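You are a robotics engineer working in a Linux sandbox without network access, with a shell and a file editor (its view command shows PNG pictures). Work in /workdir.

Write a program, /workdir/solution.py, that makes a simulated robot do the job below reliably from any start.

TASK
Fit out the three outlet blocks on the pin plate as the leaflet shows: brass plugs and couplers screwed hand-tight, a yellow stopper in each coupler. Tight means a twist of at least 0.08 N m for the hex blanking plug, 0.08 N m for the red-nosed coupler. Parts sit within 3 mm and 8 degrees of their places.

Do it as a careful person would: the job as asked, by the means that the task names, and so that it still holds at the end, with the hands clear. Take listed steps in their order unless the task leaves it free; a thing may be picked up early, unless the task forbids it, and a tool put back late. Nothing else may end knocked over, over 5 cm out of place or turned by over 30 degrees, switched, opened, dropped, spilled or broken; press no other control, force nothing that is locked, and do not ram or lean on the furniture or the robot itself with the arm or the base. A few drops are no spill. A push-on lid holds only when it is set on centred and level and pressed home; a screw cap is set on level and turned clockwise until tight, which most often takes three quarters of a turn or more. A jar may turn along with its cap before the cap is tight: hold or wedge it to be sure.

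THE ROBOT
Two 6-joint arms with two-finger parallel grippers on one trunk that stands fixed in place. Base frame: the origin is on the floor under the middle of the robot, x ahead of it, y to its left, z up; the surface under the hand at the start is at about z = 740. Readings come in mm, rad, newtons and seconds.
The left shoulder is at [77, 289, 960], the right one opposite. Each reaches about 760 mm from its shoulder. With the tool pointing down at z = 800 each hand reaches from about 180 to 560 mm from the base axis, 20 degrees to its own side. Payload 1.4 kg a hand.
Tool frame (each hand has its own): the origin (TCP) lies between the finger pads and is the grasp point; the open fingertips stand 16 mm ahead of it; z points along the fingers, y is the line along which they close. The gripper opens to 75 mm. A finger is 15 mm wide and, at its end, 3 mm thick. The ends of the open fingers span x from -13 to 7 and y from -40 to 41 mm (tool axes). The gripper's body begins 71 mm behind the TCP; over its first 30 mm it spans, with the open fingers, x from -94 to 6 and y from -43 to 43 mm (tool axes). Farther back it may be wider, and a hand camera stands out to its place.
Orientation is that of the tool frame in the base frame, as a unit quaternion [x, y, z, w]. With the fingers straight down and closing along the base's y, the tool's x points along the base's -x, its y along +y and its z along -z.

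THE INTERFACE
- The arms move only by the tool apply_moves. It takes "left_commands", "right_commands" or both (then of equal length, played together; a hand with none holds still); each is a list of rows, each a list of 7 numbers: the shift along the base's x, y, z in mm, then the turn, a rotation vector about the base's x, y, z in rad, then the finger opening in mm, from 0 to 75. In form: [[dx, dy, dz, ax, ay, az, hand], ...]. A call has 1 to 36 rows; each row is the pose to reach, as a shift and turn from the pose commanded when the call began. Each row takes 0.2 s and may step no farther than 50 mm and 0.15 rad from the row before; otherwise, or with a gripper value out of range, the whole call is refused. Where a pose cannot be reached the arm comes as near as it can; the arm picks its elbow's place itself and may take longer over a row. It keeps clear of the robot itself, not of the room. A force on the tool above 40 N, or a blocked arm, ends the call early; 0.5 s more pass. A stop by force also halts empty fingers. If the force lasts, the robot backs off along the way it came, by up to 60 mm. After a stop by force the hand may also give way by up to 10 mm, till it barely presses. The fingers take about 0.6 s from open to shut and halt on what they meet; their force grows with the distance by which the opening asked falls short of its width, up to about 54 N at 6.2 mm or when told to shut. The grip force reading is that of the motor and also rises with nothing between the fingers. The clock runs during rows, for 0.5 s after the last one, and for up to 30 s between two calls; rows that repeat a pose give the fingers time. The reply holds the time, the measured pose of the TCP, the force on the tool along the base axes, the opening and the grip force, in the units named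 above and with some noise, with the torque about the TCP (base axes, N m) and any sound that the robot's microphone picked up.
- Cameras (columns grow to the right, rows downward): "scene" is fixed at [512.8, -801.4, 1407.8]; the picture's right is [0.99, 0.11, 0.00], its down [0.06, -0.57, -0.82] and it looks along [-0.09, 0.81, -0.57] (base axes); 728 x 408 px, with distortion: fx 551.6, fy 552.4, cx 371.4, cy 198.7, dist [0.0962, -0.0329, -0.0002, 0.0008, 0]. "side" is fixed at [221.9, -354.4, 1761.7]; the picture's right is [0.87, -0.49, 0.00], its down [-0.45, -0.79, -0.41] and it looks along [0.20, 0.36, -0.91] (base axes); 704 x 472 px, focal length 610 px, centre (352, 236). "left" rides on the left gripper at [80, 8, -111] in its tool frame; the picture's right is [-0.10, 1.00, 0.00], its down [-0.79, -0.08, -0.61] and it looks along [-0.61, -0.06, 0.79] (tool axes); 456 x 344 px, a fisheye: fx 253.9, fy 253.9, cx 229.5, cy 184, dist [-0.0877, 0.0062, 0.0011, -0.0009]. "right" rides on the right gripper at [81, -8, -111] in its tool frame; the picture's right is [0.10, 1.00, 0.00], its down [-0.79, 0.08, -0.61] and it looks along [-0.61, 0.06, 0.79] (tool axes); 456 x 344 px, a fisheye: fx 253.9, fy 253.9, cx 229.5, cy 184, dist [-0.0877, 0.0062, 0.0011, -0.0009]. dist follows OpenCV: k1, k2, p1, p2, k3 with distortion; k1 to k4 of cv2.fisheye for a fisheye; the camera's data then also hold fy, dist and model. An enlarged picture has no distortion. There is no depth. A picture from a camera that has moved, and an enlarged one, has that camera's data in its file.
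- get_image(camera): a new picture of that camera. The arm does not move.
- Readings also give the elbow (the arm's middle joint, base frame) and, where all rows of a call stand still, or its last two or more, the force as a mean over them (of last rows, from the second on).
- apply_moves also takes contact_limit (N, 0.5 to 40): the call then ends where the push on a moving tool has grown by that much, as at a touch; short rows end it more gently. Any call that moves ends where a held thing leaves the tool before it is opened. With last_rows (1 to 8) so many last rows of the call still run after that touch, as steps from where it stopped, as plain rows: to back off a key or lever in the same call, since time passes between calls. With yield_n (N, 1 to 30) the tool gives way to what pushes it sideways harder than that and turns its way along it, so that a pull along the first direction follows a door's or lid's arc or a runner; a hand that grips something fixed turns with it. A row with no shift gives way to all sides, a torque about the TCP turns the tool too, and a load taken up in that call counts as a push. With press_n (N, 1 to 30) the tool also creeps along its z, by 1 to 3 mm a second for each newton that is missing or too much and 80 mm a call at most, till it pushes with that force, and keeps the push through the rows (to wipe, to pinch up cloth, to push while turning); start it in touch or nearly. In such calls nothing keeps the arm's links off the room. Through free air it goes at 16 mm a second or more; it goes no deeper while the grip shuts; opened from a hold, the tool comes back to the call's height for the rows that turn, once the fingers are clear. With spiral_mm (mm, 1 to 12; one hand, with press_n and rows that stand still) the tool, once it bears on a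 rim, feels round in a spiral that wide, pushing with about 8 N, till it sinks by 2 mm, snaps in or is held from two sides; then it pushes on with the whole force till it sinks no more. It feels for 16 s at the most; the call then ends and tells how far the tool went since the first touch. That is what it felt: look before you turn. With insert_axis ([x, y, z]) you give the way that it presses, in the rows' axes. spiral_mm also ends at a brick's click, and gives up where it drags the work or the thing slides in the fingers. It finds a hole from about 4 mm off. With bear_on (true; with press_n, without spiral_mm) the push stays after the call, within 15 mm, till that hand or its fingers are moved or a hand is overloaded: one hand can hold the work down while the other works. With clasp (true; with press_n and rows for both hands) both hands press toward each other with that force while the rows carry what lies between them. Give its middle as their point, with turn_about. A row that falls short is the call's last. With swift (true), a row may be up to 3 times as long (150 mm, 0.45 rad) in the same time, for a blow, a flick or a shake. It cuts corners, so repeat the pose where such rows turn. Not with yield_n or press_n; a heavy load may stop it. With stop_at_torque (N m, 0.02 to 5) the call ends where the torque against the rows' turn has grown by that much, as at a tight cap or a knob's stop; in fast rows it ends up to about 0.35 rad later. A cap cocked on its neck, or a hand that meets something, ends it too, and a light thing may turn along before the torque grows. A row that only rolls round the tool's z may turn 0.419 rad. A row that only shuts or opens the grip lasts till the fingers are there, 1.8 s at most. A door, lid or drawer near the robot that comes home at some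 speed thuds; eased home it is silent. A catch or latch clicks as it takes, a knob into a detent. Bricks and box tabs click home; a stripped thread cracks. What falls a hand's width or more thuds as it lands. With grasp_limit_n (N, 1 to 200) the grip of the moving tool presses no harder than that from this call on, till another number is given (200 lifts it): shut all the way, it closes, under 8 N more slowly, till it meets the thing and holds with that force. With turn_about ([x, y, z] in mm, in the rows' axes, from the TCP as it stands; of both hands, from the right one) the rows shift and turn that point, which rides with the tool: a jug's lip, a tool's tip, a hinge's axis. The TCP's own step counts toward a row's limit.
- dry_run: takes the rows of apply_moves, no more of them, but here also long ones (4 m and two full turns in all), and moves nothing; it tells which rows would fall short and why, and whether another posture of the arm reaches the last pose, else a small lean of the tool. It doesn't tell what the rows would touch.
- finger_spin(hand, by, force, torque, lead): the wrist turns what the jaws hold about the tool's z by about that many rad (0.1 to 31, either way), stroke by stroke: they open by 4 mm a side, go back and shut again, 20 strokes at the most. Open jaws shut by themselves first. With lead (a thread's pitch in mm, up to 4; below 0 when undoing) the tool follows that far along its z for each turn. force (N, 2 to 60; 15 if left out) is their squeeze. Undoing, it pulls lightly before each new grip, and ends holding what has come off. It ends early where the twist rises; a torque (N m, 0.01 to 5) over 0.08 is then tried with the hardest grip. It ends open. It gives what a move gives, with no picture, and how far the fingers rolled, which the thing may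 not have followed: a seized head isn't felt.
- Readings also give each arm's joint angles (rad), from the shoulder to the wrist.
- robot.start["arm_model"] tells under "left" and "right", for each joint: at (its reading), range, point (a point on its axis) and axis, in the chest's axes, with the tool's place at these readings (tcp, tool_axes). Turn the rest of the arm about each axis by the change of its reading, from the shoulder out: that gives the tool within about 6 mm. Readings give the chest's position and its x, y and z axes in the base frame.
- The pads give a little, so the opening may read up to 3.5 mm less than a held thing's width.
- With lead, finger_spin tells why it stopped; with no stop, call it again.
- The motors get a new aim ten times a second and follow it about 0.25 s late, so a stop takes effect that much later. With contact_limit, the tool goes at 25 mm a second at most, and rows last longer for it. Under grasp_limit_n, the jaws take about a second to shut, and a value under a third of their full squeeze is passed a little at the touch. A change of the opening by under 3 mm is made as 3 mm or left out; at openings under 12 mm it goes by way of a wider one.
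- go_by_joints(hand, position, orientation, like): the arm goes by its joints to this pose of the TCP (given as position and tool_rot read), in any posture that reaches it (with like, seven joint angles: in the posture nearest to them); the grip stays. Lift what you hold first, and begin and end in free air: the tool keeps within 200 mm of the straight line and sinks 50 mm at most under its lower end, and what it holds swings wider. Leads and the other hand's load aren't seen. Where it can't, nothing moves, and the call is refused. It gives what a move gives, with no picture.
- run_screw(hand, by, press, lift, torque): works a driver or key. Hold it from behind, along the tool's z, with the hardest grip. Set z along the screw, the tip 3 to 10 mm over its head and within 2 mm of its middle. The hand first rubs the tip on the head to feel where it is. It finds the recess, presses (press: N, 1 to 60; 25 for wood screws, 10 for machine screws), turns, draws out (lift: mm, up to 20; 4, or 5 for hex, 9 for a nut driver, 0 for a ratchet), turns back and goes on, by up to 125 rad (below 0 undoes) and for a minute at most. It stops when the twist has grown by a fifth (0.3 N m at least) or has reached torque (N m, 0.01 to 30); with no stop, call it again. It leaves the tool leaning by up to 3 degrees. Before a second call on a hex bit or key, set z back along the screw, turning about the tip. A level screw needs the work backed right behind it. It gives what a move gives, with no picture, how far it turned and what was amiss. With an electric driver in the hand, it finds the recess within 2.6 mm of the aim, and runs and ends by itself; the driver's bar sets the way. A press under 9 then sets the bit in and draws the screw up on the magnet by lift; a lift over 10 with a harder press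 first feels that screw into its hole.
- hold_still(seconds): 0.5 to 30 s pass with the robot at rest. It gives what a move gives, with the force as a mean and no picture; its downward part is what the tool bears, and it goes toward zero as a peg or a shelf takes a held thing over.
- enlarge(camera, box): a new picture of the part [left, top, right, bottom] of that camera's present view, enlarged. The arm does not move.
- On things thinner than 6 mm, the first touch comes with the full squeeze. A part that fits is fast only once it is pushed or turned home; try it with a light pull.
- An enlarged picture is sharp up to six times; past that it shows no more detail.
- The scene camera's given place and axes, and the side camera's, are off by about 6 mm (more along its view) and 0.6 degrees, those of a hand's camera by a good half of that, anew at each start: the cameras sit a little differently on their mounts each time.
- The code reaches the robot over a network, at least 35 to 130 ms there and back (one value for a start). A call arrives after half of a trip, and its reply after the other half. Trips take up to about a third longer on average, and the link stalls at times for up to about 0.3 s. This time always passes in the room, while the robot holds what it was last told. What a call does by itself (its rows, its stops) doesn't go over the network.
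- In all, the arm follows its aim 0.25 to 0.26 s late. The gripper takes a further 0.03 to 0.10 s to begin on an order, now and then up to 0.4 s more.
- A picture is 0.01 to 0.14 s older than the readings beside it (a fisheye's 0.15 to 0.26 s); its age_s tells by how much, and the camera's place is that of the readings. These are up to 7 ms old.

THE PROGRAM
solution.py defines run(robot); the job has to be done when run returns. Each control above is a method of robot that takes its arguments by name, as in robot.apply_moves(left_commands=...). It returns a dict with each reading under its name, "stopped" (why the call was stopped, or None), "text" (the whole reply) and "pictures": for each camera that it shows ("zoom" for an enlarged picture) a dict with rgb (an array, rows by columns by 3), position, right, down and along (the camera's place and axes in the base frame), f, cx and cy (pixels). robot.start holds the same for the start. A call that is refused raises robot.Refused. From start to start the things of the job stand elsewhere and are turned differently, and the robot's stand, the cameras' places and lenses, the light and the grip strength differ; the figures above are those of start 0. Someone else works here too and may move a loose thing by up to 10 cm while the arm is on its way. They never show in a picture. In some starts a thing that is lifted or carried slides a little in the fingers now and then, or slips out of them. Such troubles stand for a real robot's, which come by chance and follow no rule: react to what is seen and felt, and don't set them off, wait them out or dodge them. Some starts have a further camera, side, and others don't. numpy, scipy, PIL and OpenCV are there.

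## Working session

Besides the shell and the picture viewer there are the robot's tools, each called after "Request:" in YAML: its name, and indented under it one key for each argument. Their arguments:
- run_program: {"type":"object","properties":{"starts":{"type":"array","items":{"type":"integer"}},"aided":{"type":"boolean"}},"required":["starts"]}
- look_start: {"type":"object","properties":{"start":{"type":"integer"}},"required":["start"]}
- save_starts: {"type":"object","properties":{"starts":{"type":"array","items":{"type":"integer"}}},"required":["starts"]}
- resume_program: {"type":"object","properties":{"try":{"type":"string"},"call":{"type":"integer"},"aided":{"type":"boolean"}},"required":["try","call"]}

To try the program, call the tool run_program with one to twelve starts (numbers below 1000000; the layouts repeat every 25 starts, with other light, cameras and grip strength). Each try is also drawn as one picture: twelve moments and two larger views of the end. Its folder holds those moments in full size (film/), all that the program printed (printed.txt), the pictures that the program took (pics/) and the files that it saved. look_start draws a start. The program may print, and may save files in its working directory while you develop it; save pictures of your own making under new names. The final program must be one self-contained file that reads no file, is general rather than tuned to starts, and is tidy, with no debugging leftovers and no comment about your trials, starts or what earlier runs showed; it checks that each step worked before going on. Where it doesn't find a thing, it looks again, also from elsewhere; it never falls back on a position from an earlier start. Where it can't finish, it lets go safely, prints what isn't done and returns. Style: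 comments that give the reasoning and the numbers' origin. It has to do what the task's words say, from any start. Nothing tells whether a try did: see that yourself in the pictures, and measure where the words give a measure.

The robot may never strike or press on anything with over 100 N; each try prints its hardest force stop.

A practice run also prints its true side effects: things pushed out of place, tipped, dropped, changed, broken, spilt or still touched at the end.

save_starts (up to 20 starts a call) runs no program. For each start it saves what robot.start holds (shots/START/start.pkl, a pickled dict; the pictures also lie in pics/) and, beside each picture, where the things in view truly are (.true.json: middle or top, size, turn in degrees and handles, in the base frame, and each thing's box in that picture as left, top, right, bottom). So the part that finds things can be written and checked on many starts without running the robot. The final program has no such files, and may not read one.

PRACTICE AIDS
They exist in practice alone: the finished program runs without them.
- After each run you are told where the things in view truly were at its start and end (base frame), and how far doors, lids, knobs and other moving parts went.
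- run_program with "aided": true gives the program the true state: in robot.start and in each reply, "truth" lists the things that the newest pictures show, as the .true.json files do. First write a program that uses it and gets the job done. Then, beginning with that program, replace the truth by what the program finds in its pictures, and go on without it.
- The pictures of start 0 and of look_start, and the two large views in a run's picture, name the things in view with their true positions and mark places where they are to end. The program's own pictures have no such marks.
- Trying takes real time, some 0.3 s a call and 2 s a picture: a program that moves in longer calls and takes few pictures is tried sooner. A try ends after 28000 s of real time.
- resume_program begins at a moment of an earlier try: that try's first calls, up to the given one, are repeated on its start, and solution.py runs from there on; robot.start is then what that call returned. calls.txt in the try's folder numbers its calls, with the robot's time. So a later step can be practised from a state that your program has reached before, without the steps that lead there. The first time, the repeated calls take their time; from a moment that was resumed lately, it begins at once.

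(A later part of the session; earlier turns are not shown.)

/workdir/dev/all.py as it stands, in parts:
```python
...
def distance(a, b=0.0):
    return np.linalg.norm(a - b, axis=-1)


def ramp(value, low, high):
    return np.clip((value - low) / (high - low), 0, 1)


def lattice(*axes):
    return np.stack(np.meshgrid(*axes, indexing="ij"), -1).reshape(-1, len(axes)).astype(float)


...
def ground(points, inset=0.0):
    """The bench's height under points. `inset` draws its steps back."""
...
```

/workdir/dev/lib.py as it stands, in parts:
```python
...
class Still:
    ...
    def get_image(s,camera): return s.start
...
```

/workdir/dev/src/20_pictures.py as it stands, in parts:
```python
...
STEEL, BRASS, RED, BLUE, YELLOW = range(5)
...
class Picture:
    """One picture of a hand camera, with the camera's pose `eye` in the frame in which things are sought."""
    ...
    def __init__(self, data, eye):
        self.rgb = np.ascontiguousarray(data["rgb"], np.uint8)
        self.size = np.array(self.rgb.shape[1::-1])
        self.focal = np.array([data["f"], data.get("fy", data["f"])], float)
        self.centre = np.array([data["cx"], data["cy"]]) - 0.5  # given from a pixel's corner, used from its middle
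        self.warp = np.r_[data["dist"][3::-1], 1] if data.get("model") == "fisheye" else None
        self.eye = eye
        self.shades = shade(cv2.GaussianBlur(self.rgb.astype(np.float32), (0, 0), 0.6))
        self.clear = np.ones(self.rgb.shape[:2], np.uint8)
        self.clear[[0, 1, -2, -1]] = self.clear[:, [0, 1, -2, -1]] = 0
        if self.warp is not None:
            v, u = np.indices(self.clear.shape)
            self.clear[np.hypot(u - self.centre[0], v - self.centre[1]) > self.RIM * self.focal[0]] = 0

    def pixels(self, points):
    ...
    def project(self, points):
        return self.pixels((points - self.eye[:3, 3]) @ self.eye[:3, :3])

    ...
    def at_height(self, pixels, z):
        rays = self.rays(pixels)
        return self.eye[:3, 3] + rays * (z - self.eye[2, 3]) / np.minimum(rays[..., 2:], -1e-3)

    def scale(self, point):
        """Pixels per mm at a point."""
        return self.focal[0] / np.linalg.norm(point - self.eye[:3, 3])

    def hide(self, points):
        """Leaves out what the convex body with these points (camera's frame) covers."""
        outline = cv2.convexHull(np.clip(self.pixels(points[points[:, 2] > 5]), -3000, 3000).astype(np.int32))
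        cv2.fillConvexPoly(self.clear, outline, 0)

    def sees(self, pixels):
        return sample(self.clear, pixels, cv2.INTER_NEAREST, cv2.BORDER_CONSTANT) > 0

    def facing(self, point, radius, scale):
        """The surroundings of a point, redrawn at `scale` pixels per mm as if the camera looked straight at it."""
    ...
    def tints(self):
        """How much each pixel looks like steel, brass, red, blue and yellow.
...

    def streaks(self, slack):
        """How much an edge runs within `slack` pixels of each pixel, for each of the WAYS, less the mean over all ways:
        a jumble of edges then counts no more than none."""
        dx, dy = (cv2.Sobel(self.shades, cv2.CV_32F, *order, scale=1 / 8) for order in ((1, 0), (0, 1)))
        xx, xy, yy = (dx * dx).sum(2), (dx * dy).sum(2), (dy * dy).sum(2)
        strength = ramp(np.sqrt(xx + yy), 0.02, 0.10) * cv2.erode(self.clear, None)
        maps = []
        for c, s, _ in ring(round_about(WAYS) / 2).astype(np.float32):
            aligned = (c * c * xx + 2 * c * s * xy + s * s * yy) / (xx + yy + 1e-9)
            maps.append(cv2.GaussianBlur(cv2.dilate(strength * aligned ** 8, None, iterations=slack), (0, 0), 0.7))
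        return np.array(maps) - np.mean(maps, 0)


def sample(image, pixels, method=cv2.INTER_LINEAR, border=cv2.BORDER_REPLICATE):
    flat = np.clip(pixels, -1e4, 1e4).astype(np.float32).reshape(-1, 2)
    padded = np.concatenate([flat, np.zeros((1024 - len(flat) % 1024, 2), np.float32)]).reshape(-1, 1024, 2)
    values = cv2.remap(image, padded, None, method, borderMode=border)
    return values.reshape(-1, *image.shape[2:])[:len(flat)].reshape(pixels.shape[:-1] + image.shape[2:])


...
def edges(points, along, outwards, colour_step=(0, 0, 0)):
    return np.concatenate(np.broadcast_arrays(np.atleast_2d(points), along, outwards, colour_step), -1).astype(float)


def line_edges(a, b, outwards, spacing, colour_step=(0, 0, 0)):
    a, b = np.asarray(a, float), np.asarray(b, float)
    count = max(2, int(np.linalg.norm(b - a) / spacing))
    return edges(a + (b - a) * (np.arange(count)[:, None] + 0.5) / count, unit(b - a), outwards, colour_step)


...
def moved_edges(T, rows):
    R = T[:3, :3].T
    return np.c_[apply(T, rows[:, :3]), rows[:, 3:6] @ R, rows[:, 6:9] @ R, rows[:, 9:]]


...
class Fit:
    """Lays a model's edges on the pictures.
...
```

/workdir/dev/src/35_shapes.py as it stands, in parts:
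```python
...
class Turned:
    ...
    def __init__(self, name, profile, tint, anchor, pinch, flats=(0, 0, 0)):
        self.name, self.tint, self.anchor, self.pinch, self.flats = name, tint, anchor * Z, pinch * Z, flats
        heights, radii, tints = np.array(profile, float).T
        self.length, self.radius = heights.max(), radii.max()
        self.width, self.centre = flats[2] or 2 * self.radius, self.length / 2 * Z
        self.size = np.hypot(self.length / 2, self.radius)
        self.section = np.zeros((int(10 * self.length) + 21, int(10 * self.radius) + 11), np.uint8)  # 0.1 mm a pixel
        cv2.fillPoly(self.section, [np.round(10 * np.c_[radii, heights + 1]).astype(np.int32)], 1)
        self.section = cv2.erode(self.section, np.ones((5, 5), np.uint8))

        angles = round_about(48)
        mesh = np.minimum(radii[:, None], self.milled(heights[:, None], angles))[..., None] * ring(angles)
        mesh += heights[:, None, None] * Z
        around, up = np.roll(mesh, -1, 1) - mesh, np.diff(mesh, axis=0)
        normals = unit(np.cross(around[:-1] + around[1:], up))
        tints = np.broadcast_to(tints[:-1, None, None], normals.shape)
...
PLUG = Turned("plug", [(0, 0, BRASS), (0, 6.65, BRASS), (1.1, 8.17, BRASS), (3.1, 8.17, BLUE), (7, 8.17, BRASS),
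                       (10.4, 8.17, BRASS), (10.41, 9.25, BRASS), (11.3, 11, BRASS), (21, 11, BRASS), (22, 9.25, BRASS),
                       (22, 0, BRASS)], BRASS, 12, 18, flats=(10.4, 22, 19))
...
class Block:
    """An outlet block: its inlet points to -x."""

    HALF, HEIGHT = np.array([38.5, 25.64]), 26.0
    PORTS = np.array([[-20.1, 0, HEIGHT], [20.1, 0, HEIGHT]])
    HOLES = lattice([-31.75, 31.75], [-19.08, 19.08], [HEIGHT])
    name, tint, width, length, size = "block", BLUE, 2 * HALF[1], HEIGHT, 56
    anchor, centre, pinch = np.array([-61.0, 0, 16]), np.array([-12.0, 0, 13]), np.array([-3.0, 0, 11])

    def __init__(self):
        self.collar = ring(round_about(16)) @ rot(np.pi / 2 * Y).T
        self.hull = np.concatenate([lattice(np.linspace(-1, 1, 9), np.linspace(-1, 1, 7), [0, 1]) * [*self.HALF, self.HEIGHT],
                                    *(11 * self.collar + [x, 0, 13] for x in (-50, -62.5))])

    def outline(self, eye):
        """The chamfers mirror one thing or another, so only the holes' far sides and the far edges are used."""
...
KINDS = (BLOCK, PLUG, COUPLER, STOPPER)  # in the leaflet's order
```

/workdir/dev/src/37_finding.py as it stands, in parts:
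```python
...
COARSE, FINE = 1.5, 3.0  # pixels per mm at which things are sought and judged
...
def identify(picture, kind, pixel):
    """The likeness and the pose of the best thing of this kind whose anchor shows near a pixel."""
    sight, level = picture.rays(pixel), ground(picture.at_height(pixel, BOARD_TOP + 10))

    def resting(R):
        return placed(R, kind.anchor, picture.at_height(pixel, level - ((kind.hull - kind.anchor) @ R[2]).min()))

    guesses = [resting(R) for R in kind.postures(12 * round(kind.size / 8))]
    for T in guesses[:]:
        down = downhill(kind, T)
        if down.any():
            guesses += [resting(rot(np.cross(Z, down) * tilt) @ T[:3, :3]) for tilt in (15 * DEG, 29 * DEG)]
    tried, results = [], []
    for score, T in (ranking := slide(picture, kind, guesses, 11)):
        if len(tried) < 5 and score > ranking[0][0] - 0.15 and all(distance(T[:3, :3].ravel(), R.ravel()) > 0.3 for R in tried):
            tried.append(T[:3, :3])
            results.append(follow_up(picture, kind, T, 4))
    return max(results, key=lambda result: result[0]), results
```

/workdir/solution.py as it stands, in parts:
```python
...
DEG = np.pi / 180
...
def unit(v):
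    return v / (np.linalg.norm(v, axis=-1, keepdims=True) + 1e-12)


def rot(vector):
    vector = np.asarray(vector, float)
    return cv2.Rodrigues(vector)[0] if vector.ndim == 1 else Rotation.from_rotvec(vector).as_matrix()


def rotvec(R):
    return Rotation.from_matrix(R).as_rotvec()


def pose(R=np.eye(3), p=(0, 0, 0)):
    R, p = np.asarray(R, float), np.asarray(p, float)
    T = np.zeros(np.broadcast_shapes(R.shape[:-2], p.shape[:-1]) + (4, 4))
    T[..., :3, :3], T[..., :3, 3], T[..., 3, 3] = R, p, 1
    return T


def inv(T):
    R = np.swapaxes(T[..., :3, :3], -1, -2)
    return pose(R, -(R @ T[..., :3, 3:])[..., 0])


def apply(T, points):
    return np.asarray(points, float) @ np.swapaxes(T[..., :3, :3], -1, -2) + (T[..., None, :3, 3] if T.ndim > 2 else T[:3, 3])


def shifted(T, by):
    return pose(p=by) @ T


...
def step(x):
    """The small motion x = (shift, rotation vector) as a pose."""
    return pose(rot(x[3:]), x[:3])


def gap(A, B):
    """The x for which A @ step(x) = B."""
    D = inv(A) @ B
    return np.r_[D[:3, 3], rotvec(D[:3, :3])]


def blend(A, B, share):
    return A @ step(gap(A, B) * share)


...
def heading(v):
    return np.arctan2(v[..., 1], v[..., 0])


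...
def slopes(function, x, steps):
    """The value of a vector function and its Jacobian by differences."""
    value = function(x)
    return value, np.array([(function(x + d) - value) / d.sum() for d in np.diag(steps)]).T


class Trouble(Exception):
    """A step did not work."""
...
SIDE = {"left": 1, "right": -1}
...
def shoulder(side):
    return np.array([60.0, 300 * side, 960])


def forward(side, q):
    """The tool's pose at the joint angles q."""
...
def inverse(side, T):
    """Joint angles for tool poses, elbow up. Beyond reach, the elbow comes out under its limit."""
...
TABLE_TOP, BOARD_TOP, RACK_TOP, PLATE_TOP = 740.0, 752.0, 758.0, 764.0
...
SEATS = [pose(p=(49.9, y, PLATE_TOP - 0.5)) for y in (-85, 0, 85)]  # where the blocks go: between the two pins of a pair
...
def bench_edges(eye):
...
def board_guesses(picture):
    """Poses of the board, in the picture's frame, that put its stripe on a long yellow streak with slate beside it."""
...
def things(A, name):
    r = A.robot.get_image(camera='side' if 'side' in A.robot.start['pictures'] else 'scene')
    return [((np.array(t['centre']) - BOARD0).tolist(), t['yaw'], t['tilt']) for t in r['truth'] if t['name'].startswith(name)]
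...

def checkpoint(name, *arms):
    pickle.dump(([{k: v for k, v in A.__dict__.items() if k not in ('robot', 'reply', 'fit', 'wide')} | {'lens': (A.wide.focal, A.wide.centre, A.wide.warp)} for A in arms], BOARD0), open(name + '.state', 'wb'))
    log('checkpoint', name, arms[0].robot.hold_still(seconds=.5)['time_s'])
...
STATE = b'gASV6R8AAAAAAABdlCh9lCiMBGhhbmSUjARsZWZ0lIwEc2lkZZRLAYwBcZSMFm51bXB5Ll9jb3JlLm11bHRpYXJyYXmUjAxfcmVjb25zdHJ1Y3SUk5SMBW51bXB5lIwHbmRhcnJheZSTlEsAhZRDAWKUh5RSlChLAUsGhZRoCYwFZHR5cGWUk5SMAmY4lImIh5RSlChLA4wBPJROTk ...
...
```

View /tmp/m.png

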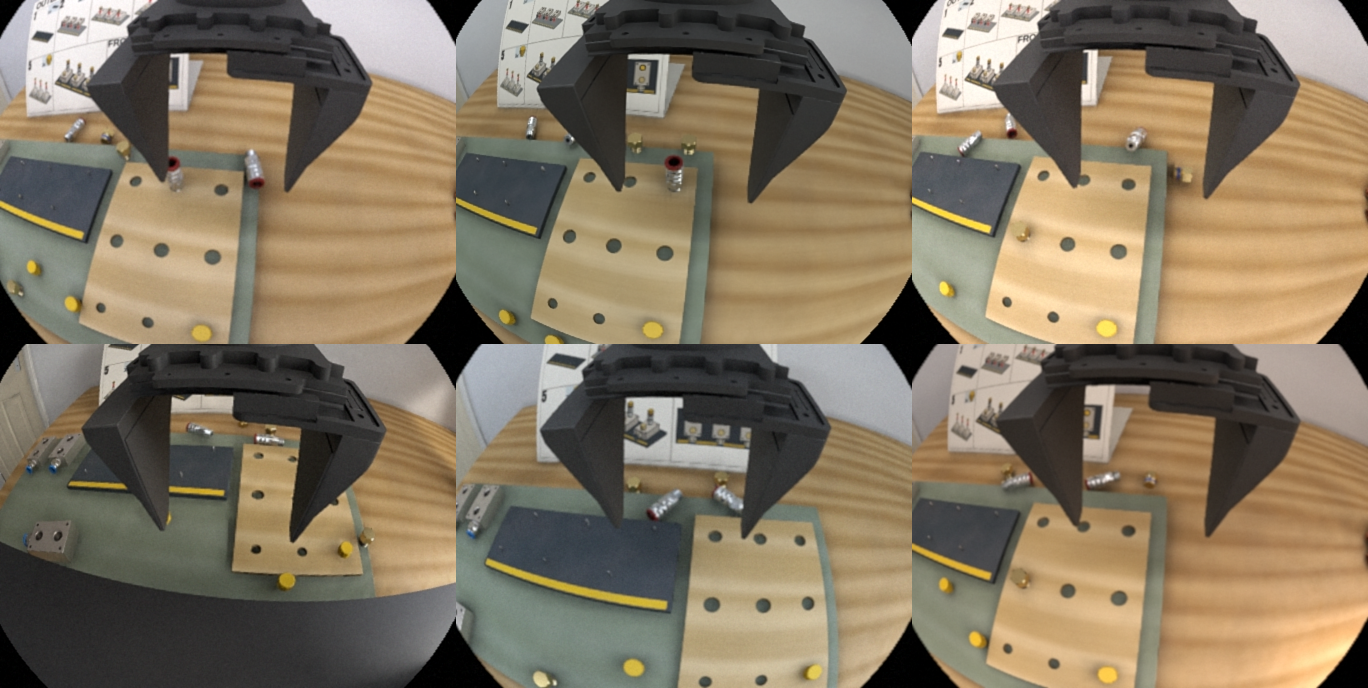

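```bash
cd /workdir && python3 - <<'EOF'
import re
def sub(path, a, b):
    s=open(path).read(); assert s.count(a)==1,(path,a,s.count(a)); open(path,'w').write(s.replace(a,b))
sub('dev/src/20_pictures.py','''    def streaks(self, slack):''','''    def gradients(self):
        """The products xx, xy and yy of the shades' slopes."""
        dx, dy = (cv2.Sobel(self.shades, cv2.CV_32F, *order, scale=1 / 8) for order in ((1, 0), (0, 1)))
        return np.array([dx * dx, dx * dy, dy * dy]).sum(3) * cv2.erode(self.clear, None)

    def jumble(self, blur):
        """How strong the edges round each pixel are in their weakest direction: the grain of wood has but one."""
        xx, xy, yy = (cv2.GaussianBlur(product, (0, 0), blur) for product in self.gradients())
        return np.sqrt(np.maximum((xx + yy) / 2 - np.hypot((xx - yy) / 2, xy), 0))

    def streaks(self, slack):''')
sub('dev/src/20_pictures.py','''        dx, dy = (cv2.Sobel(self.shades, cv2.CV_32F, *order, scale=1 / 8) for order in ((1, 0), (0, 1)))
        xx, xy, yy = (dx * dx).sum(2), (dx * dy).sum(2), (dy * dy).sum(2)
        strength = ramp(np.sqrt(xx + yy), 0.02, 0.10) * cv2.erode(self.clear, None)
''','''        xx, xy, yy = self.gradients()
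        strength = ramp(np.sqrt(xx + yy), 0.02, 0.10)
''')
sub('dev/src/20_pictures.py','''        outline = cv2.convexHull(np.clip(self.pixels(points[points[:, 2] > 5]), -3000, 3000).astype(np.int32))
        cv2.fillConvexPoly(self.clear, outline, 0)
''','''        pixels = np.clip(self.pixels(points[points[:, 2] > 5]), -3000, 3000).astype(np.int32)
        if len(pixels):
            cv2.fillConvexPoly(self.clear, cv2.convexHull(pixels), 0)

    def grid(self):
        return np.indices(self.clear.shape)[::-1].transpose(1, 2, 0)
''')
sub('dev/src/20_pictures.py','''            v, u = np.indices(self.clear.shape)
            self.clear[np.hypot(u - self.centre[0], v - self.centre[1]) > self.RIM * self.focal[0]] = 0
''','''            self.clear[distance(self.grid(), self.centre) > self.RIM * self.focal[0]] = 0
''')
sub('dev/src/37_finding.py','''    return max(results, key=lambda result: result[0]), results
''','''    return max(results, key=lambda result: result[0])


def peaks(strength, least):
    """The pixels of a map's summits, the highest first."""
    v, u = np.nonzero((strength == cv2.dilate(strength, np.ones((15, 15)))) & (strength > least))
    return np.c_[u, v][np.argsort(-strength[v, u])]


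def recognise(picture, kind, point):
    """The likeness and the pose of the best thing of this kind that has some part near a point."""
    pixel = picture.project(point)
    if kind is not PLUG:  # whose brass is the colour of wood
        patch = picture.facing(point, kind.size + 12, FINE)
        tinted = cv2.GaussianBlur(patch.tints()[kind.tint] * patch.clear, (0, 0), 4 * FINE)
        if tinted.max() < 0.04:
            return -1, None
        pixel = picture.project(patch.at_height(peaks(tinted, 0)[0], point[2]))
    return identify(picture, kind, pixel)
''')
# shapes: cores, thresholds, ways of gripping
sub('dev/src/35_shapes.py','''        self.size = np.hypot(self.length / 2, self.radius)
''','''        self.size = np.hypot(self.length / 2, self.radius)
        self.core = np.linspace(self.radius, self.length - self.radius, 5)[:, None] * Z
''')
sub('dev/src/35_shapes.py','''    name, tint, width, length, size = "block", BLUE, 2 * HALF[1], HEIGHT, 56
''','''    name, tint, width, length, radius, size = "block", BLUE, 2 * HALF[1], HEIGHT, HALF[1], 56
    core = lattice(np.arange(-42, 20, 10), [0], [13])
''')
EOF
cat > dev/src/40_arm.py <<'EOF'


# ---------------------------------------------------------------- an arm

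OPEN = 75.0
PINCH = np.array([0.0, 0, 11])  # things are gripped 5 mm from the fingertips, as most of them lie low
# A finger's sections from tip to root: z, x from, x to, thickness (tool axes).
FINGER = np.array([[16, -6, 6.3, 3], [-10, -30, 6.3, 7], [-33, -51, 6.3, 15], [-44, -66, 6.3, 19], [-54, -95, 6.3, 22],
                   [-71, -95, 6.3, 22]])
BODY = lattice([-94, 7], [-45, 45], [-60, -101])


def finger_points(opening, side, grow=0.0):
    return np.array([[x, side * (opening / 2 + y), z + grow] for z, x0, x1, thick in FINGER
                     for x in (x0 - grow, x1 + grow) for y in (-grow, thick + grow)])


def fingertip_edges(opening):
    """The fingertips' outline as the hand camera sees it: the pad's slant and end, the tip and the back."""
    rows = []
    for side in (-1, 1):
        corners = np.array([[-21, 0, -1.6], [-6, 0, 14.4], [5.8, 0, 14.4], [5.8, 1.2, 14.4], [6.2, 1.6, 14.9],
                            [6.2, 2.7, 14.9], [6.3, 3.25, 12.4], [6.3, 6.6, -7.6]])
        corners = (corners + opening / 2 * Y) * [1, side, 1]
        for i, outwards, spacing in ((0, -side * Y, 1.5), (1, -side * Y, 1), (2, Z + X, 0.25), (4, Z + X, 0.25),
                                     (6, side * Y, 1.2)):
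            rows.append(line_edges(corners[i], corners[i + 1], outwards, spacing))
    return np.concatenate(rows)


def with_midpoints(points):
    """A convex body's corners and points between them, since a fisheye bends its edges."""
    return ((points[:, None] + points[None]) / 2).reshape(-1, 3)


def grown(kind, by):
    return kind.hull + by * unit(kind.hull - kind.centre)


class Arm:
    """Moves one arm in the board's frame.

    The readings are the motors'. A Kalman filter, fed by the hand camera's pictures of the bench, keeps what
    separates them from the truth: an offset per joint, the place of the arm's foot, and a rest that belongs to
    the present posture and fades as the arm moves on.
    """

    DOUBT = np.r_[np.array([2, 3, 4, 4, 3, 3]) * DEG, 30, 30, 20, 0.7 * DEG, 0.7 * DEG, 3 * DEG]
    REST = np.r_[1.0, 1.0, 0.7, 0.25 * DEG, 0.25 * DEG, 0.2 * DEG]
    FRICTION = np.array([0.15, 0.60, 0.35, 0.30, 0.30, 0.35]) * DEG  # it leaves each joint this far behind its aim
    STIFFNESS = np.array([80, 80, 80, 10, 10, 10])  # N m for each rad that a joint is short of its aim

    def __init__(self, robot, hand):
        self.robot, self.hand, self.side = robot, hand, SIDE[hand]
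        self.q = None
        self.read(robot.start)
        self.lens = robot.start["pictures"][hand]
        axes = Rotation.from_matrix(np.c_[self.lens["right"], self.lens["down"], self.lens["along"]]).as_matrix()
        self.mount = inv(forward(self.side, self.q)) @ pose(axes, self.lens["position"])
        self.foot = np.eye(4)
        self.errors = np.zeros(18)
        self.doubt = np.diag(np.r_[self.DOUBT, self.REST] ** 2)
        self.aim, self.grip = self.q.copy(), OPEN
        self.bias, self.way = np.zeros(6), np.zeros(6)
        self.lost_aim = False
        self.cargo, self.held = None, None  # the kind of thing in the fingers, and its pose in the tool's frame

    # ---- where it is

    def read(self, reply):
        last = self.q
        turn = Rotation.from_quat(reply[self.hand + "_tool_rot"]).as_matrix()
        self.q = inverse(self.side, pose(turn, reply[self.hand + "_position"]))
        self.opening = reply[self.hand + "_grip_width"]
        self.reply = reply  #D
        if last is not None:
            kept = np.exp(-np.abs(self.q - last).sum() / 0.8 - 0.03)
            fade = np.r_[np.ones(12), np.full(6, kept)]
            self.errors *= fade
            self.doubt = self.doubt * np.outer(fade, fade) + np.diag(np.r_[np.zeros(12), (1 - kept ** 2) * self.REST ** 2])

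    def shaken(self):
        """Contact takes up the play in the joints, by millimetres that no reading shows."""
        self.doubt[12:, 12:] += np.diag((2.5 * self.REST) ** 2)

    def mounting(self, errors):
        pivot = pose(p=shoulder(self.side))
        return self.foot @ pivot @ step(errors[6:12]) @ inv(pivot)

    def tool_at(self, q, errors=None):
        errors = self.errors if errors is None else errors
        return self.mounting(errors) @ forward(self.side, q + errors[:6]) @ step(errors[12:])

    @property
    def tool(self):
        return self.tool_at(self.q)

    def joints_for(self, T):
        return inverse(self.side, inv(self.mounting(self.errors)) @ T @ inv(step(self.errors[12:]))) - self.errors[:6]

    # ---- looking

    def picture(self):
        return Picture(self.robot.get_image(camera=self.hand)["pictures"][self.hand], self.tool @ self.mount)

    def enlarged(self, point, radius):
        """An enlarged picture of a ball round a point."""
        wide = Picture(self.lens, self.tool @ self.mount)
        centre = wide.project(point)
        if not wide.sees(centre):
            raise Trouble("a place to be looked at is out of view")
        half = max(radius * wide.scale(point), 38)  # a smaller box would be enlarged beyond sharpness
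        box = np.r_[np.maximum(centre - half, 0), np.minimum(centre + half, wide.size)].round().astype(int).tolist()
        return Picture(self.robot.enlarge(camera=self.hand, box=box)["pictures"]["zoom"], wide.eye)

    def masked(self, picture):
        for body in (BODY, finger_points(self.opening, 1, 2), finger_points(self.opening, -1, 2)):
            picture.hide(apply(inv(self.mount), with_midpoints(body)))
        return picture

    def locate(self, pictures, outline=bench_edges):
        """Corrects the tool's pose, and the pictures' with it, by known edges in them."""
        eye = self.tool @ self.mount
        J = slopes(lambda errors: gap(eye, self.tool_at(self.q, errors) @ self.mount), self.errors, np.full(18, 1e-4))[1]
        prior = J @ self.doubt @ J.T
        # The bench is fitted in the expected camera's frame, so its motion there is the camera's, reversed.
        for picture in pictures:
            picture.eye = np.eye(4)
            if self.cargo:
                picture.hide(apply(inv(self.mount) @ self.held, grown(self.cargo, 1.5)))
        pixels = 3 * np.sqrt(np.trace(prior[:3, :3]) + 200 ** 2 * np.trace(prior[3:, 3:])) * pictures[0].focal[0] / 200
        reaches = [reach for reach in (30, 18, 10) if reach < 1.3 * pixels] + [6, 4, 3]
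        fit = Fit(pictures, lambda point: moved_edges(inv(eye), outline(apply(eye, point))), np.eye(4),
                  np.linalg.cholesky(prior), reaches)
        good = fit.count >= 40 and fit.share > 0.4
        before = self.tool  #D
        if good:
            gain = self.doubt @ J.T @ np.linalg.inv(prior)
            self.errors = self.errors + gain @ gap(fit.pose, np.eye(4))
            self.doubt = self.doubt - gain @ (prior - fit.spread) @ gain.T + np.diag(np.r_[np.zeros(12), self.REST / 6] ** 2)
        for picture in pictures:
            picture.eye = self.tool @ self.mount
        log('      locate', self.hand, good, fit.count, fit.share, 'surprise', fit.surprise, 'moved', apply(self.tool, PINCH) - apply(before, PINCH))  #D
        keep('locate', self, pictures[0], ok=good)  #D
        return good

    def find_fingers(self):
        """Corrects the camera's place on the hand by where the open fingertips show."""
        mount = self.mount
        for picture, doubt, reaches in ((self.picture(), 4, (16, 12, 8, 5, 3, 2)),
                                        (self.enlarged(apply(self.tool, 5 * Z), 55), 1, (5, 3, 3))):
            picture.eye = mount
            fit = Fit([picture], lambda _: fingertip_edges(self.opening), np.eye(4), doubt * np.eye(6)[:, :3], reaches)
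            log('  fingers', fit.count, fit.share, fit.pose[:3, 3])  #D
            if fit.share < 0.5:
                return False
            mount = inv(fit.pose) @ mount
        self.mount = mount
        return True

    def find_board(self):
        picture = self.masked(self.picture())
        eyes = [inv(board) @ picture.eye for board in board_guesses(picture)]
        picture.eye = np.eye(4)
        # A camera that is 6 degrees off still looks at the board, so the doubt is a turn about it as well as a shift.
        fits = [(Fit([picture], lambda point: moved_edges(inv(eye), bench_edges(apply(eye, point))), np.eye(4),
                     np.diag(np.r_[20, 20, 20, np.full(3, 4 * DEG)]), (30, 24, 18, 12, 8, 5, 3, 3)), eye) for eye in eyes]
        log('  board', [(fit.count, round(fit.share, 2)) for fit, eye in fits])  #D
        fits = [(fit, eye) for fit, eye in fits if fit.count >= 120 and fit.share > 0.5]
        if not fits:
            return False
        fit, eye = max(fits, key=lambda pair: pair[0].count)
        # First the foot is set so that the tool is roughly right; the filter then shares out what is left.
        tool, read = eye @ inv(self.mount @ fit.pose), forward(self.side, self.q)
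        turn = rot(heading((tool[:3, :3] @ read[:3, :3].T)[:, 0]) * Z)
        self.foot = pose(turn, (tool[:3, 3] - turn @ read[:3, 3]) * [1, 1, 0])
        self.errors, self.doubt = np.zeros(18), np.diag(np.r_[self.DOUBT, self.REST] ** 2)
        for _ in range(4):
            now = self.tool
            J = slopes(lambda errors: gap(now, self.tool_at(self.q, errors)), self.errors, np.full(18, 1e-4))[1]
            gain = self.doubt @ J.T @ np.linalg.inv(J @ self.doubt @ J.T)
            self.errors = gain @ (gap(now, tool) + J @ self.errors)
        self.doubt = self.doubt - 0.995 * gain @ J @ self.doubt
        return self.locate([picture])

    # ---- moving

    def strain(self, q, force, point):
        """How far the aims must lead the joints for a point of the tool to exert a force."""
        J = slopes(lambda q: apply(self.tool_at(q), point), q, np.full(6, 1e-4))[1]
        return J.T @ force / 1000 / self.STIFFNESS

    def send(self, aims, **options):
        """Plays joint aims as rows. Gives whether they ran to their end; a stop that was not asked for is trouble."""
        steps = [self.aim]
        for aim in aims:
            x = gap(forward(self.side, steps[-1]), forward(self.side, aim))
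            count = int(max(distance(x[:3]) / 46, distance(x[3:]) / 0.14)) + 1
            steps += list(np.linspace(steps[-1], aim, count + 1)[1:])
        for first in range(1, len(steps), 36):
            start = forward(self.side, self.aim)
            rows = [[*(T[:3, 3] - start[:3, 3]), *rotvec(T[:3, :3] @ start[:3, :3].T), self.grip]
                    for T in forward(self.side, np.array(steps[first:first + 36]))]
            reply = self.robot.apply_moves(**{self.hand + "_commands": np.round(rows, 5).tolist()}, **options)
            self.read(reply)
            self.aim = steps[first:first + 36][-1]
            heard(self, reply)  #D
            if reply["stopped"] is not None:
                self.aim, self.lost_aim = self.q.copy(), True
                if "stop_at_torque" not in options:
                    raise Trouble(f"the arm stopped: {reply['stopped']}")
                return False
        return True

    def follow(self, path, force=0 * Z, rest=2, **options):
        """Runs through joint angles, each joint led by what friction and load keep it behind, and by what makes
        the held thing's underside exert a force."""
        aims, last = [], self.q
        for q in path:
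            self.way = np.where(np.abs(q - last) > 0.02 * DEG, np.sign(q - last), self.way)
            aims.append(q + self.bias + self.way * self.FRICTION)
            if self.cargo:
                aims[-1] += self.strain(q, force + self.cargo.weight * Z, self.held[:3, 3])
            last = q
        return self.send(aims + aims[-1:] * rest, **options)

    def paced(self, path_at, speed):
        """Samples a path of joint angles over 0..1 into rows, easing in and out. Speed is in mm a row."""
        shares = np.linspace(0, 1, 25)
        poses = forward(self.side, np.array([path_at(share) for share in shares]))
        gaps = np.array([gap(a, b) for a, b in zip(poses, poses[1:])])
        lengths = np.r_[0, np.cumsum(np.maximum(distance(gaps[:, :3]), 330 * distance(gaps[:, 3:])) + 1e-6)]
        t = np.linspace(0, 1, int(np.ceil(1.3 * lengths[-1] / speed)) + 2)[1:]
        eased = t - 0.3 * np.sin(2 * np.pi * t) / (2 * np.pi)
        return [path_at(share) for share in np.interp(eased * lengths[-1], lengths, shares)]

    def sweep(self, path_at, speed=34):
        """A long move through free air. What it leaves over tells how the aims are off."""
        self.follow(self.paced(path_at, speed))
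        short = path_at(1) - self.q
        if self.lost_aim:
            self.aim, self.lost_aim = self.aim - short, False
        elif np.abs(short).max() < 2 * DEG:
            self.bias += 0.2 * short
        log('      swept', self.hand, 'q', np.degrees(self.q).round(), 'short', np.degrees(short), 't', self.reply['time_s'])  #D

    def swing(self, q):
        start = self.q
        self.sweep(lambda share: start + share * (q - start))

    def line(self, T, speed=15):
        start = self.tool
        self.follow(self.paced(lambda share: self.joints_for(blend(start, T, share)), speed))

    def bear(self, q, force):
        """Aims at joint angles such that the held thing's underside exerts a force there."""
        aim = q + self.bias + self.strain(q, force + self.cargo.weight * Z, self.held[:3, 3])
        self.send([*np.linspace(self.aim, aim, 4)[1:], aim])

    def set_grip(self, opening, force=200):
        self.grip = opening
        self.send([self.aim] * 2, grasp_limit_n=force)
EOF
cat > dev/src/45_scene.py <<'EOF'


# ---------------------------------------------------------------- the scene and its dangers

# The robot's deck juts out over the table's edge: its front, underside and top in the base frame.
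DECK_FRONT, DECK_LOW, DECK_TOP = 168.0, 798.0, 852.0
# The leaflet on its easel: half its width, its height, and how far it leans back for each mm of that.
LEAFLET_HALF, LEAFLET_HEIGHT, LEAFLET_SLANT = 210.0, 265.0, np.tan(35 * DEG)
WORK_AREA = (-215, 215, -420, 420)  # the board and a hand's width round it


class Thing:
    def __init__(self, kind, T, likeness):
        self.kind, self.pose, self.likeness, self.fitted = kind, T, likeness, False

    @property
    def centre(self):
        return apply(self.pose, self.kind.centre)

    def overlaps(self, other):
        cores = apply(self.pose, self.kind.core)[:, None], apply(other.pose, other.kind.core)
        return distance(*cores).min() < 0.75 * (self.kind.radius + other.kind.radius)


class Scene:
    def __init__(self):
        self.things = []
        self.base = np.eye(4)  # the robot's base in the board's frame
        # Till it is seen, the leaflet is taken to stand all along the far side of the work area.
        self.leaflet, self.leaflet_half = pose(p=(WORK_AREA[1] - 15, 0, TABLE_TOP)), np.inf

    def add(self, thing):
        """Of two things in one place, the likelier one is kept."""
        rivals = [other for other in self.things if other.overlaps(thing)]
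        if all(not other.fitted and other.likeness < thing.likeness for other in rivals) or thing.fitted:
            self.things = [other for other in self.things if other.fitted or other not in rivals] + [thing]

    def loose(self, kind):
        return [thing for thing in self.things if thing.kind is kind and not thing.fitted]

    def missing(self):
        return [kind for kind in KINDS if sum(thing.kind is kind for thing in self.things) < len(SEATS)]

    def behind_deck(self, eyes, points):
        a, b = (np.asarray(p) @ self.base[:3, :3] - self.base[:3, 3] @ self.base[:3, :3] for p in (eyes, points))
        share = np.clip((a[..., 2] - DECK_TOP) / np.maximum(a[..., 2] - b[..., 2], 1), 0, 1)
        return a[..., 0] + share * (b[..., 0] - a[..., 0]) < DECK_FRONT + 4

    def above(self, tools, height):
        """Tool poses drawn back from the bench. They keep to the pads' plane, and veer from the deck where it is near."""
        nearness = ramp(apply(inv(self.base), tools[..., :3, 3])[..., :1], DECK_FRONT + 80, DECK_FRONT + 40)
        way, closing = height * Z + 0.8 * nearness * max(height - 12, 0) * self.base[:3, 0], tools[..., :3, 1]
        return shifted(tools, way - closing * (way * closing).sum(-1, keepdims=True))

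    def find_leaflet(self, pictures):
        """Finds the leaflet's lower edge: paper above it, wood before it."""
        x, y, yaw = lattice(np.arange(170, 330, 4), np.arange(-200, 201, 20), np.arange(-15, 16, 1.5) * DEG).T
        feet = pose(rot(yaw[:, None] * Z), np.c_[x, y, TABLE_TOP + 0 * x])
        edge = np.linspace(-LEAFLET_HALF, LEAFLET_HALF, 21)[:, None] * Y
        scores = np.zeros(len(feet))
        for picture in pictures:
            paper = ramp(picture.shades[..., 0] - picture.shades[..., 2], 0.6, 0.4)
            above, before = (picture.project(apply(feet, edge + offset)) for offset in ([4, 0, 6], [-7, 0, 0]))
            scores += ((sample(paper, above) - sample(paper, before) - 0.3) * picture.sees(above) * picture.sees(before)).sum(1)
        log('  leaflet', scores.max(), feet[scores.argmax()][:3, 3], np.degrees(yaw[scores.argmax()]))  #D
        if scores.max() > 8:
            self.leaflet, self.leaflet_half = feet[scores.argmax()], LEAFLET_HALF + 20


def hand_points(shut, wide):
    """Points on the hand, as its fingers move between two openings, each with the room that it needs.

    The fingertips are placed by sight and may come near; farther back, errors grow.
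    """
    points = []
    for z in (16, 8, 0, -10, -21, -33, -44, -54):
        x0, x1, thick = (np.interp(-z, -FINGER[:, 0], FINGER[:, i]) for i in (1, 2, 3))
        section = np.r_[lattice(np.linspace(x0, x1, int((x1 - x0) / 15) + 2), [wide / 2 + thick], [z]),
                        lattice([x0, x1], [shut / 2], [z])]
        points += [np.c_[section * [1, side, 1], np.full(len(section), (16 - z) / 15)] for side in (-1, 1)]
    half = max(45, wide / 2 + 22)
    points += [lattice(np.linspace(-95, 7, 8), [-half, half], [-71, -101], [6]),
               lattice([-95, 7], np.linspace(-half, half, 7)[1:-1], [-71, -101], [6])]
    points += [lattice([x], [-22, 0, 22], [z], [6]) for x, z in ((102, -123), (89.5, -107), (72, -121), (85, -138))]  # camera
    points += [lattice([25, 42, 58], [-10, 10], [-115], [6]), lattice([-44], [0], [-130, -166, -240], [45])]  # bracket, wrist
    return np.concatenate(points)


class Relief:
    """The heights of the bench and of what stands about, to rate poses of the hand by.

    Things `without` are left out; those `underfoot` count as bench, which the fingertips may all but touch.
    """

    CELL, CORNER, SHAPE = 2, np.array([-280, -560]), (380, 560)
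    REACHES = np.array([0, 2, 4, 8, 12, 16, 24, 34, 50, 70], np.float32)
    PLACES = np.concatenate([np.indices(SHAPE).transpose(1, 2, 0) * CELL + CORNER, np.zeros(SHAPE + (1,))], -1)
    GROUND = ground(PLACES).astype(np.float32)

    def __init__(self, scene, without=(), underfoot=()):
        self.scene = scene
        x, y, _ = apply(inv(scene.leaflet), self.PLACES).transpose(2, 0, 1)
        heights = (TABLE_TOP + np.minimum(x / LEAFLET_SLANT, LEAFLET_HEIGHT)) * (x > 0) * (np.abs(y) < scene.leaflet_half)
        # Nothing is sought beyond the work area, so things of a hand's height are taken to stand there.
        heights = np.maximum(heights, (TABLE_TOP + 120) * (np.abs(self.PLACES[..., 1]) > WORK_AREA[3] + 60)).astype(np.float32)
        floor = self.GROUND.copy()
        for thing in scene.things:
            if thing not in without:
                hull, target = apply(thing.pose, thing.kind.hull), floor if thing in underfoot else heights
                outline = cv2.convexHull(np.c_[self.cells(hull)[::-1]].astype(np.int32))
                np.maximum(target, cv2.fillConvexPoly(np.zeros_like(target), outline, hull[:, 2].max()), out=target)
        self.floor, levels = self.spread(floor, 2), [heights]
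        for growth in np.diff(self.REACHES):
            levels.append(self.spread(levels[-1], growth))
        self.levels = np.stack(levels, -1)

    def spread(self, heights, reach):
        return cv2.dilate(heights, cv2.getStructuringElement(cv2.MORPH_ELLIPSE, (2 * int(reach / self.CELL) + 1,) * 2))

    def cells(self, points):
        return tuple(np.clip((points[..., i] - self.CORNER[i]) / self.CELL + 0.5, 0, self.SHAPE[i] - 1).astype(int) for i in (0, 1))

    def room(self, points):
        """How far points are from what stands about, sideways or upwards."""
        return np.minimum(points[..., 2:].astype(np.float32) - self.levels[self.cells(points)], self.REACHES).max(-1)

    def deck_room(self, tools, body):
        x, z = ((inv(self.scene.base) @ tools)[:, ::2, :] @ np.c_[body[:, :3], np.ones(len(body))].T).transpose(1, 0, 2)
        return (np.maximum(x - DECK_FRONT, np.maximum(z - DECK_TOP, DECK_LOW - z)) - body[:, 3]).min(1)

    def danger(self, tools, body):
        """For each tool pose: about 1 where the points of `body` have little room to spare, and 20 where they strike."""
        dangers = np.zeros(len(tools))
        for first in range(0, len(tools), 1000):
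            points = apply(tools[first:first + 1000], body[:, :3])
            floor = (points[..., 2] - self.floor[self.cells(points)] - body[:, 3]).min(1)
            room = np.minimum((self.room(points) - body[:, 3]).min(1), self.deck_room(tools[first:first + 1000], body))
            dangers[first:first + 1000] = 1.5 * np.exp(np.minimum(-floor / 1.5, 20)) + 12 * np.exp(-room / 3)
        return dangers
EOF
cat > dev/hooks.py <<'EOF'
import pickle, time, base64
LOG = open('log.txt', 'w')
PICS, TRUTH, CLOCK = [], {}, [0.0]
KEY = {'twin': 'block', 'hex ': 'plug', 'red-': 'coupler', 'yell': 'stopper'}
BOARD0 = None
def log(*a):
    np.set_printoptions(precision=1, suppress=True, linewidth=220)
    print('%4d' % CLOCK[0], *[f'{x:.2f}' if isinstance(x, (float, np.floating)) else x for x in a], file=LOG, flush=True)
def keep(tag, A, P, **kw):
    d = dict(tag=tag, t=CLOCK[0], png=cv2.imencode('.png', P.rgb)[1], f=P.focal[0], fy=P.focal[1], cx=P.centre[0] + .5, cy=P.centre[1] + .5, eye=P.eye, tool=A.tool, mount=A.mount,
             opening=A.opening, hand=A.hand, cargo=A.cargo and A.cargo.name, held=A.held, q=A.q, truth=list(TRUTH.get('now', [])), board=BOARD0, clear=cv2.imencode('.png', P.clear)[1], **kw)
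    if P.warp is not None: d.update(model='fisheye', dist=list(P.warp[3::-1]))
    with open('kept.pkl', 'ab') as f: pickle.dump(d, f)
def heard(A, reply):
    CLOCK[0] = reply['time_s']
    lines = [l for l in reply['text'].split('\n') if 'sound' in l or 'hear' in l or 'short' in l or 'reach' in l]
    if lines or reply['stopped']: log('      !!', reply['stopped'], lines)
def true_near(point):
    ts = [t for t in TRUTH.get('now', []) if t['name'][:4] in KEY]
    if not ts or BOARD0 is None: return ''
    t = min(ts, key=lambda t: distance(np.array(t['centre']) - BOARD0, point))
    return '| true %s off %s yaw %d tilt %d' % (KEY[t['name'][:4]], np.round(point - np.array(t['centre']) + BOARD0, 1), t['yaw'], t['tilt'])
def describe(kind, T):
    c = apply(T, kind.centre)
    return '%s at %s tilt %.0f dir %.0f %s' % (kind.name, np.round(c, 1), np.degrees(np.arccos(np.clip(T[2, 2], -1, 1))), np.degrees(heading(T[:3, 0] if abs(T[2, 2]) > .8 else T[:3, 2])), true_near(c))
def angles(T): return 'yaw %.0f lean %.0f cant %.0f' % tuple(np.degrees([heading(T[:3, 1]) - np.pi / 2, np.arctan2(-T[2, 0], -T[2, 2]), np.arcsin(T[2, 1])]))
class Spy:
    def __init__(s, robot):
        global BOARD0
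        s.r, s.start, s.Refused, s.n = robot, robot.start, robot.Refused, 0
        for t in robot.start.get('truth', []):
            if 'board' in t['name']: BOARD0 = np.array(t['centre']) * [1, 1, 0]
            if 'leaflet' in t['name']: log('true leaflet', t['centre'], t['yaw'])
        log('true board', BOARD0)
    def __getattr__(s, name):
        def call(**kw):
            r = getattr(s.r, name)(**kw); s.n += 1
            if r.get('truth'): TRUTH['now'] = r['truth']
            return r
        return call
class Saver(pickle.Pickler):
    def persistent_id(s, o):
        if isinstance(o, Spy): return 'robot'
        for k in KINDS:
            if o is k: return k.name
        if isinstance(o, type) and o.__name__ in ('Arm', 'Job', 'Scene', 'Thing', 'Slot'): return 'class ' + o.__name__
def checkpoint(job, name):
    state = dict(arms=[{k: (v.name if k == 'cargo' and v else v) for k, v in A.__dict__.items() if k not in ('robot', 'reply', 'lens')} for A in job.arms], active=job.arms.index(job.arm),
                 scene={k: v for k, v in job.scene.__dict__.items() if k != 'things'}, things=[dict(t.__dict__, kind=t.kind.name) for t in job.scene.things], board=BOARD0, n=job.arm.robot.n)
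    pickle.dump(state, open('%s.state' % name, 'wb')); log('checkpoint', name, 'after call', job.arm.robot.n)
def restore(robot):
    global BOARD0
    s = pickle.loads(base64.b64decode(STATE)); K = {k.name: k for k in KINDS}; BOARD0 = s['board']; robot.n = s['n'] + 2
    robot.start = dict(robot.start, pictures={h: robot.r.get_image(camera=h)['pictures'][h] for h in SIDE})
    job = Job(robot)
    for A, d in zip(job.arms, s['arms']): A.__dict__.update(d, cargo=K.get(d['cargo']))
    job.arm = job.arms[s['active']]; job.scene.__dict__.update(s['scene'])
    for d in s['things']:
        t = Thing(K[d['kind']], d['pose'], 0); t.__dict__.update(d, kind=K[d['kind']]); job.scene.things.append(t)
    return job
EOF
python3 - <<'EOF'
s=open('/workdir/dev/hooks.py').read()
a=s.index('class Saver'); b=s.index('def checkpoint'); open('/workdir/dev/hooks.py','w').write(s[:a]+s[b:])
EOF
cat > dev/build.py <<'EOF'
"""build.py final | build.py [state] [extra.py ...]"""
import sys,glob,re,base64,os
s=''.join(open(p).read() for p in sorted(glob.glob('/workdir/dev/src/*.py')))
if sys.argv[1:]==['final']:
    s=''.join(l for l in s.splitlines(True) if not l.rstrip().endswith('#D'))
else:
    for extra in ['/workdir/dev/hooks.py']+sys.argv[1:]: s+='\n\n'+(('STATE = %r\n'%base64.b64encode(open(extra,'rb').read())) if extra.endswith('.state') else open(extra).read())
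open('/workdir/solution.py','w').write(s)
os.chdir('/tmp'); exec(compile(s,'solution.py','exec'),{'__name__':'x'})
EOF
head -30 runs/023_start0/calls.txt; ls runs/023_start0 runs/022_start25/pics | head -30; du -sh runs; df -h /workdir | tail -1
```

```text
1 1.5 s apply_moves
2 3.1 s apply_moves
3 3.2 s get_image
4 3.3 s enlarge
5 3.4 s get_image
6 6.7 s apply_moves
7 6.8 s get_image
8 11.2 s apply_moves
9 11.3 s get_image
10 15.7 s apply_moves
11 19.7 s apply_moves
12 19.8 s get_image
13 19.9 s enlarge
14 20.0 s get_image
15 23.4 s apply_moves
16 23.5 s get_image
17 27.9 s apply_moves
18 28.0 s get_image
19 33.0 s apply_moves
20 37.4 s apply_moves
21 37.5 s get_image
22 39.5 s apply_moves
23 39.6 s get_image
24 40.6 s apply_moves
25 41.6 s apply_moves
26 42.6 s apply_moves
27 43.6 s apply_moves
28 44.6 s apply_moves
29 45.6 s apply_moves
30 47.6 s apply_moves
runs/022_start25/pics:
000_left.json
000_left.png
000_right.json
000_right.png
000_scene.json
000_scene.png
000_side.json
000_side.png
003_left.json
003_left.png
004_zoom.json
004_zoom.png
005_left.json
005_left.png
008_left.json
008_left.png
009_zoom.json
009_zoom.png
010_zoom.json
010_zoom.png
011_zoom.json
011_zoom.png
012_zoom.json
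012_zoom.png
014_left.json
014_left.png
015_zoom.json
015_zoom.png
016_zoom.json
686M	runs
/dev/vda        252G  2.4G   79G   3% /
```

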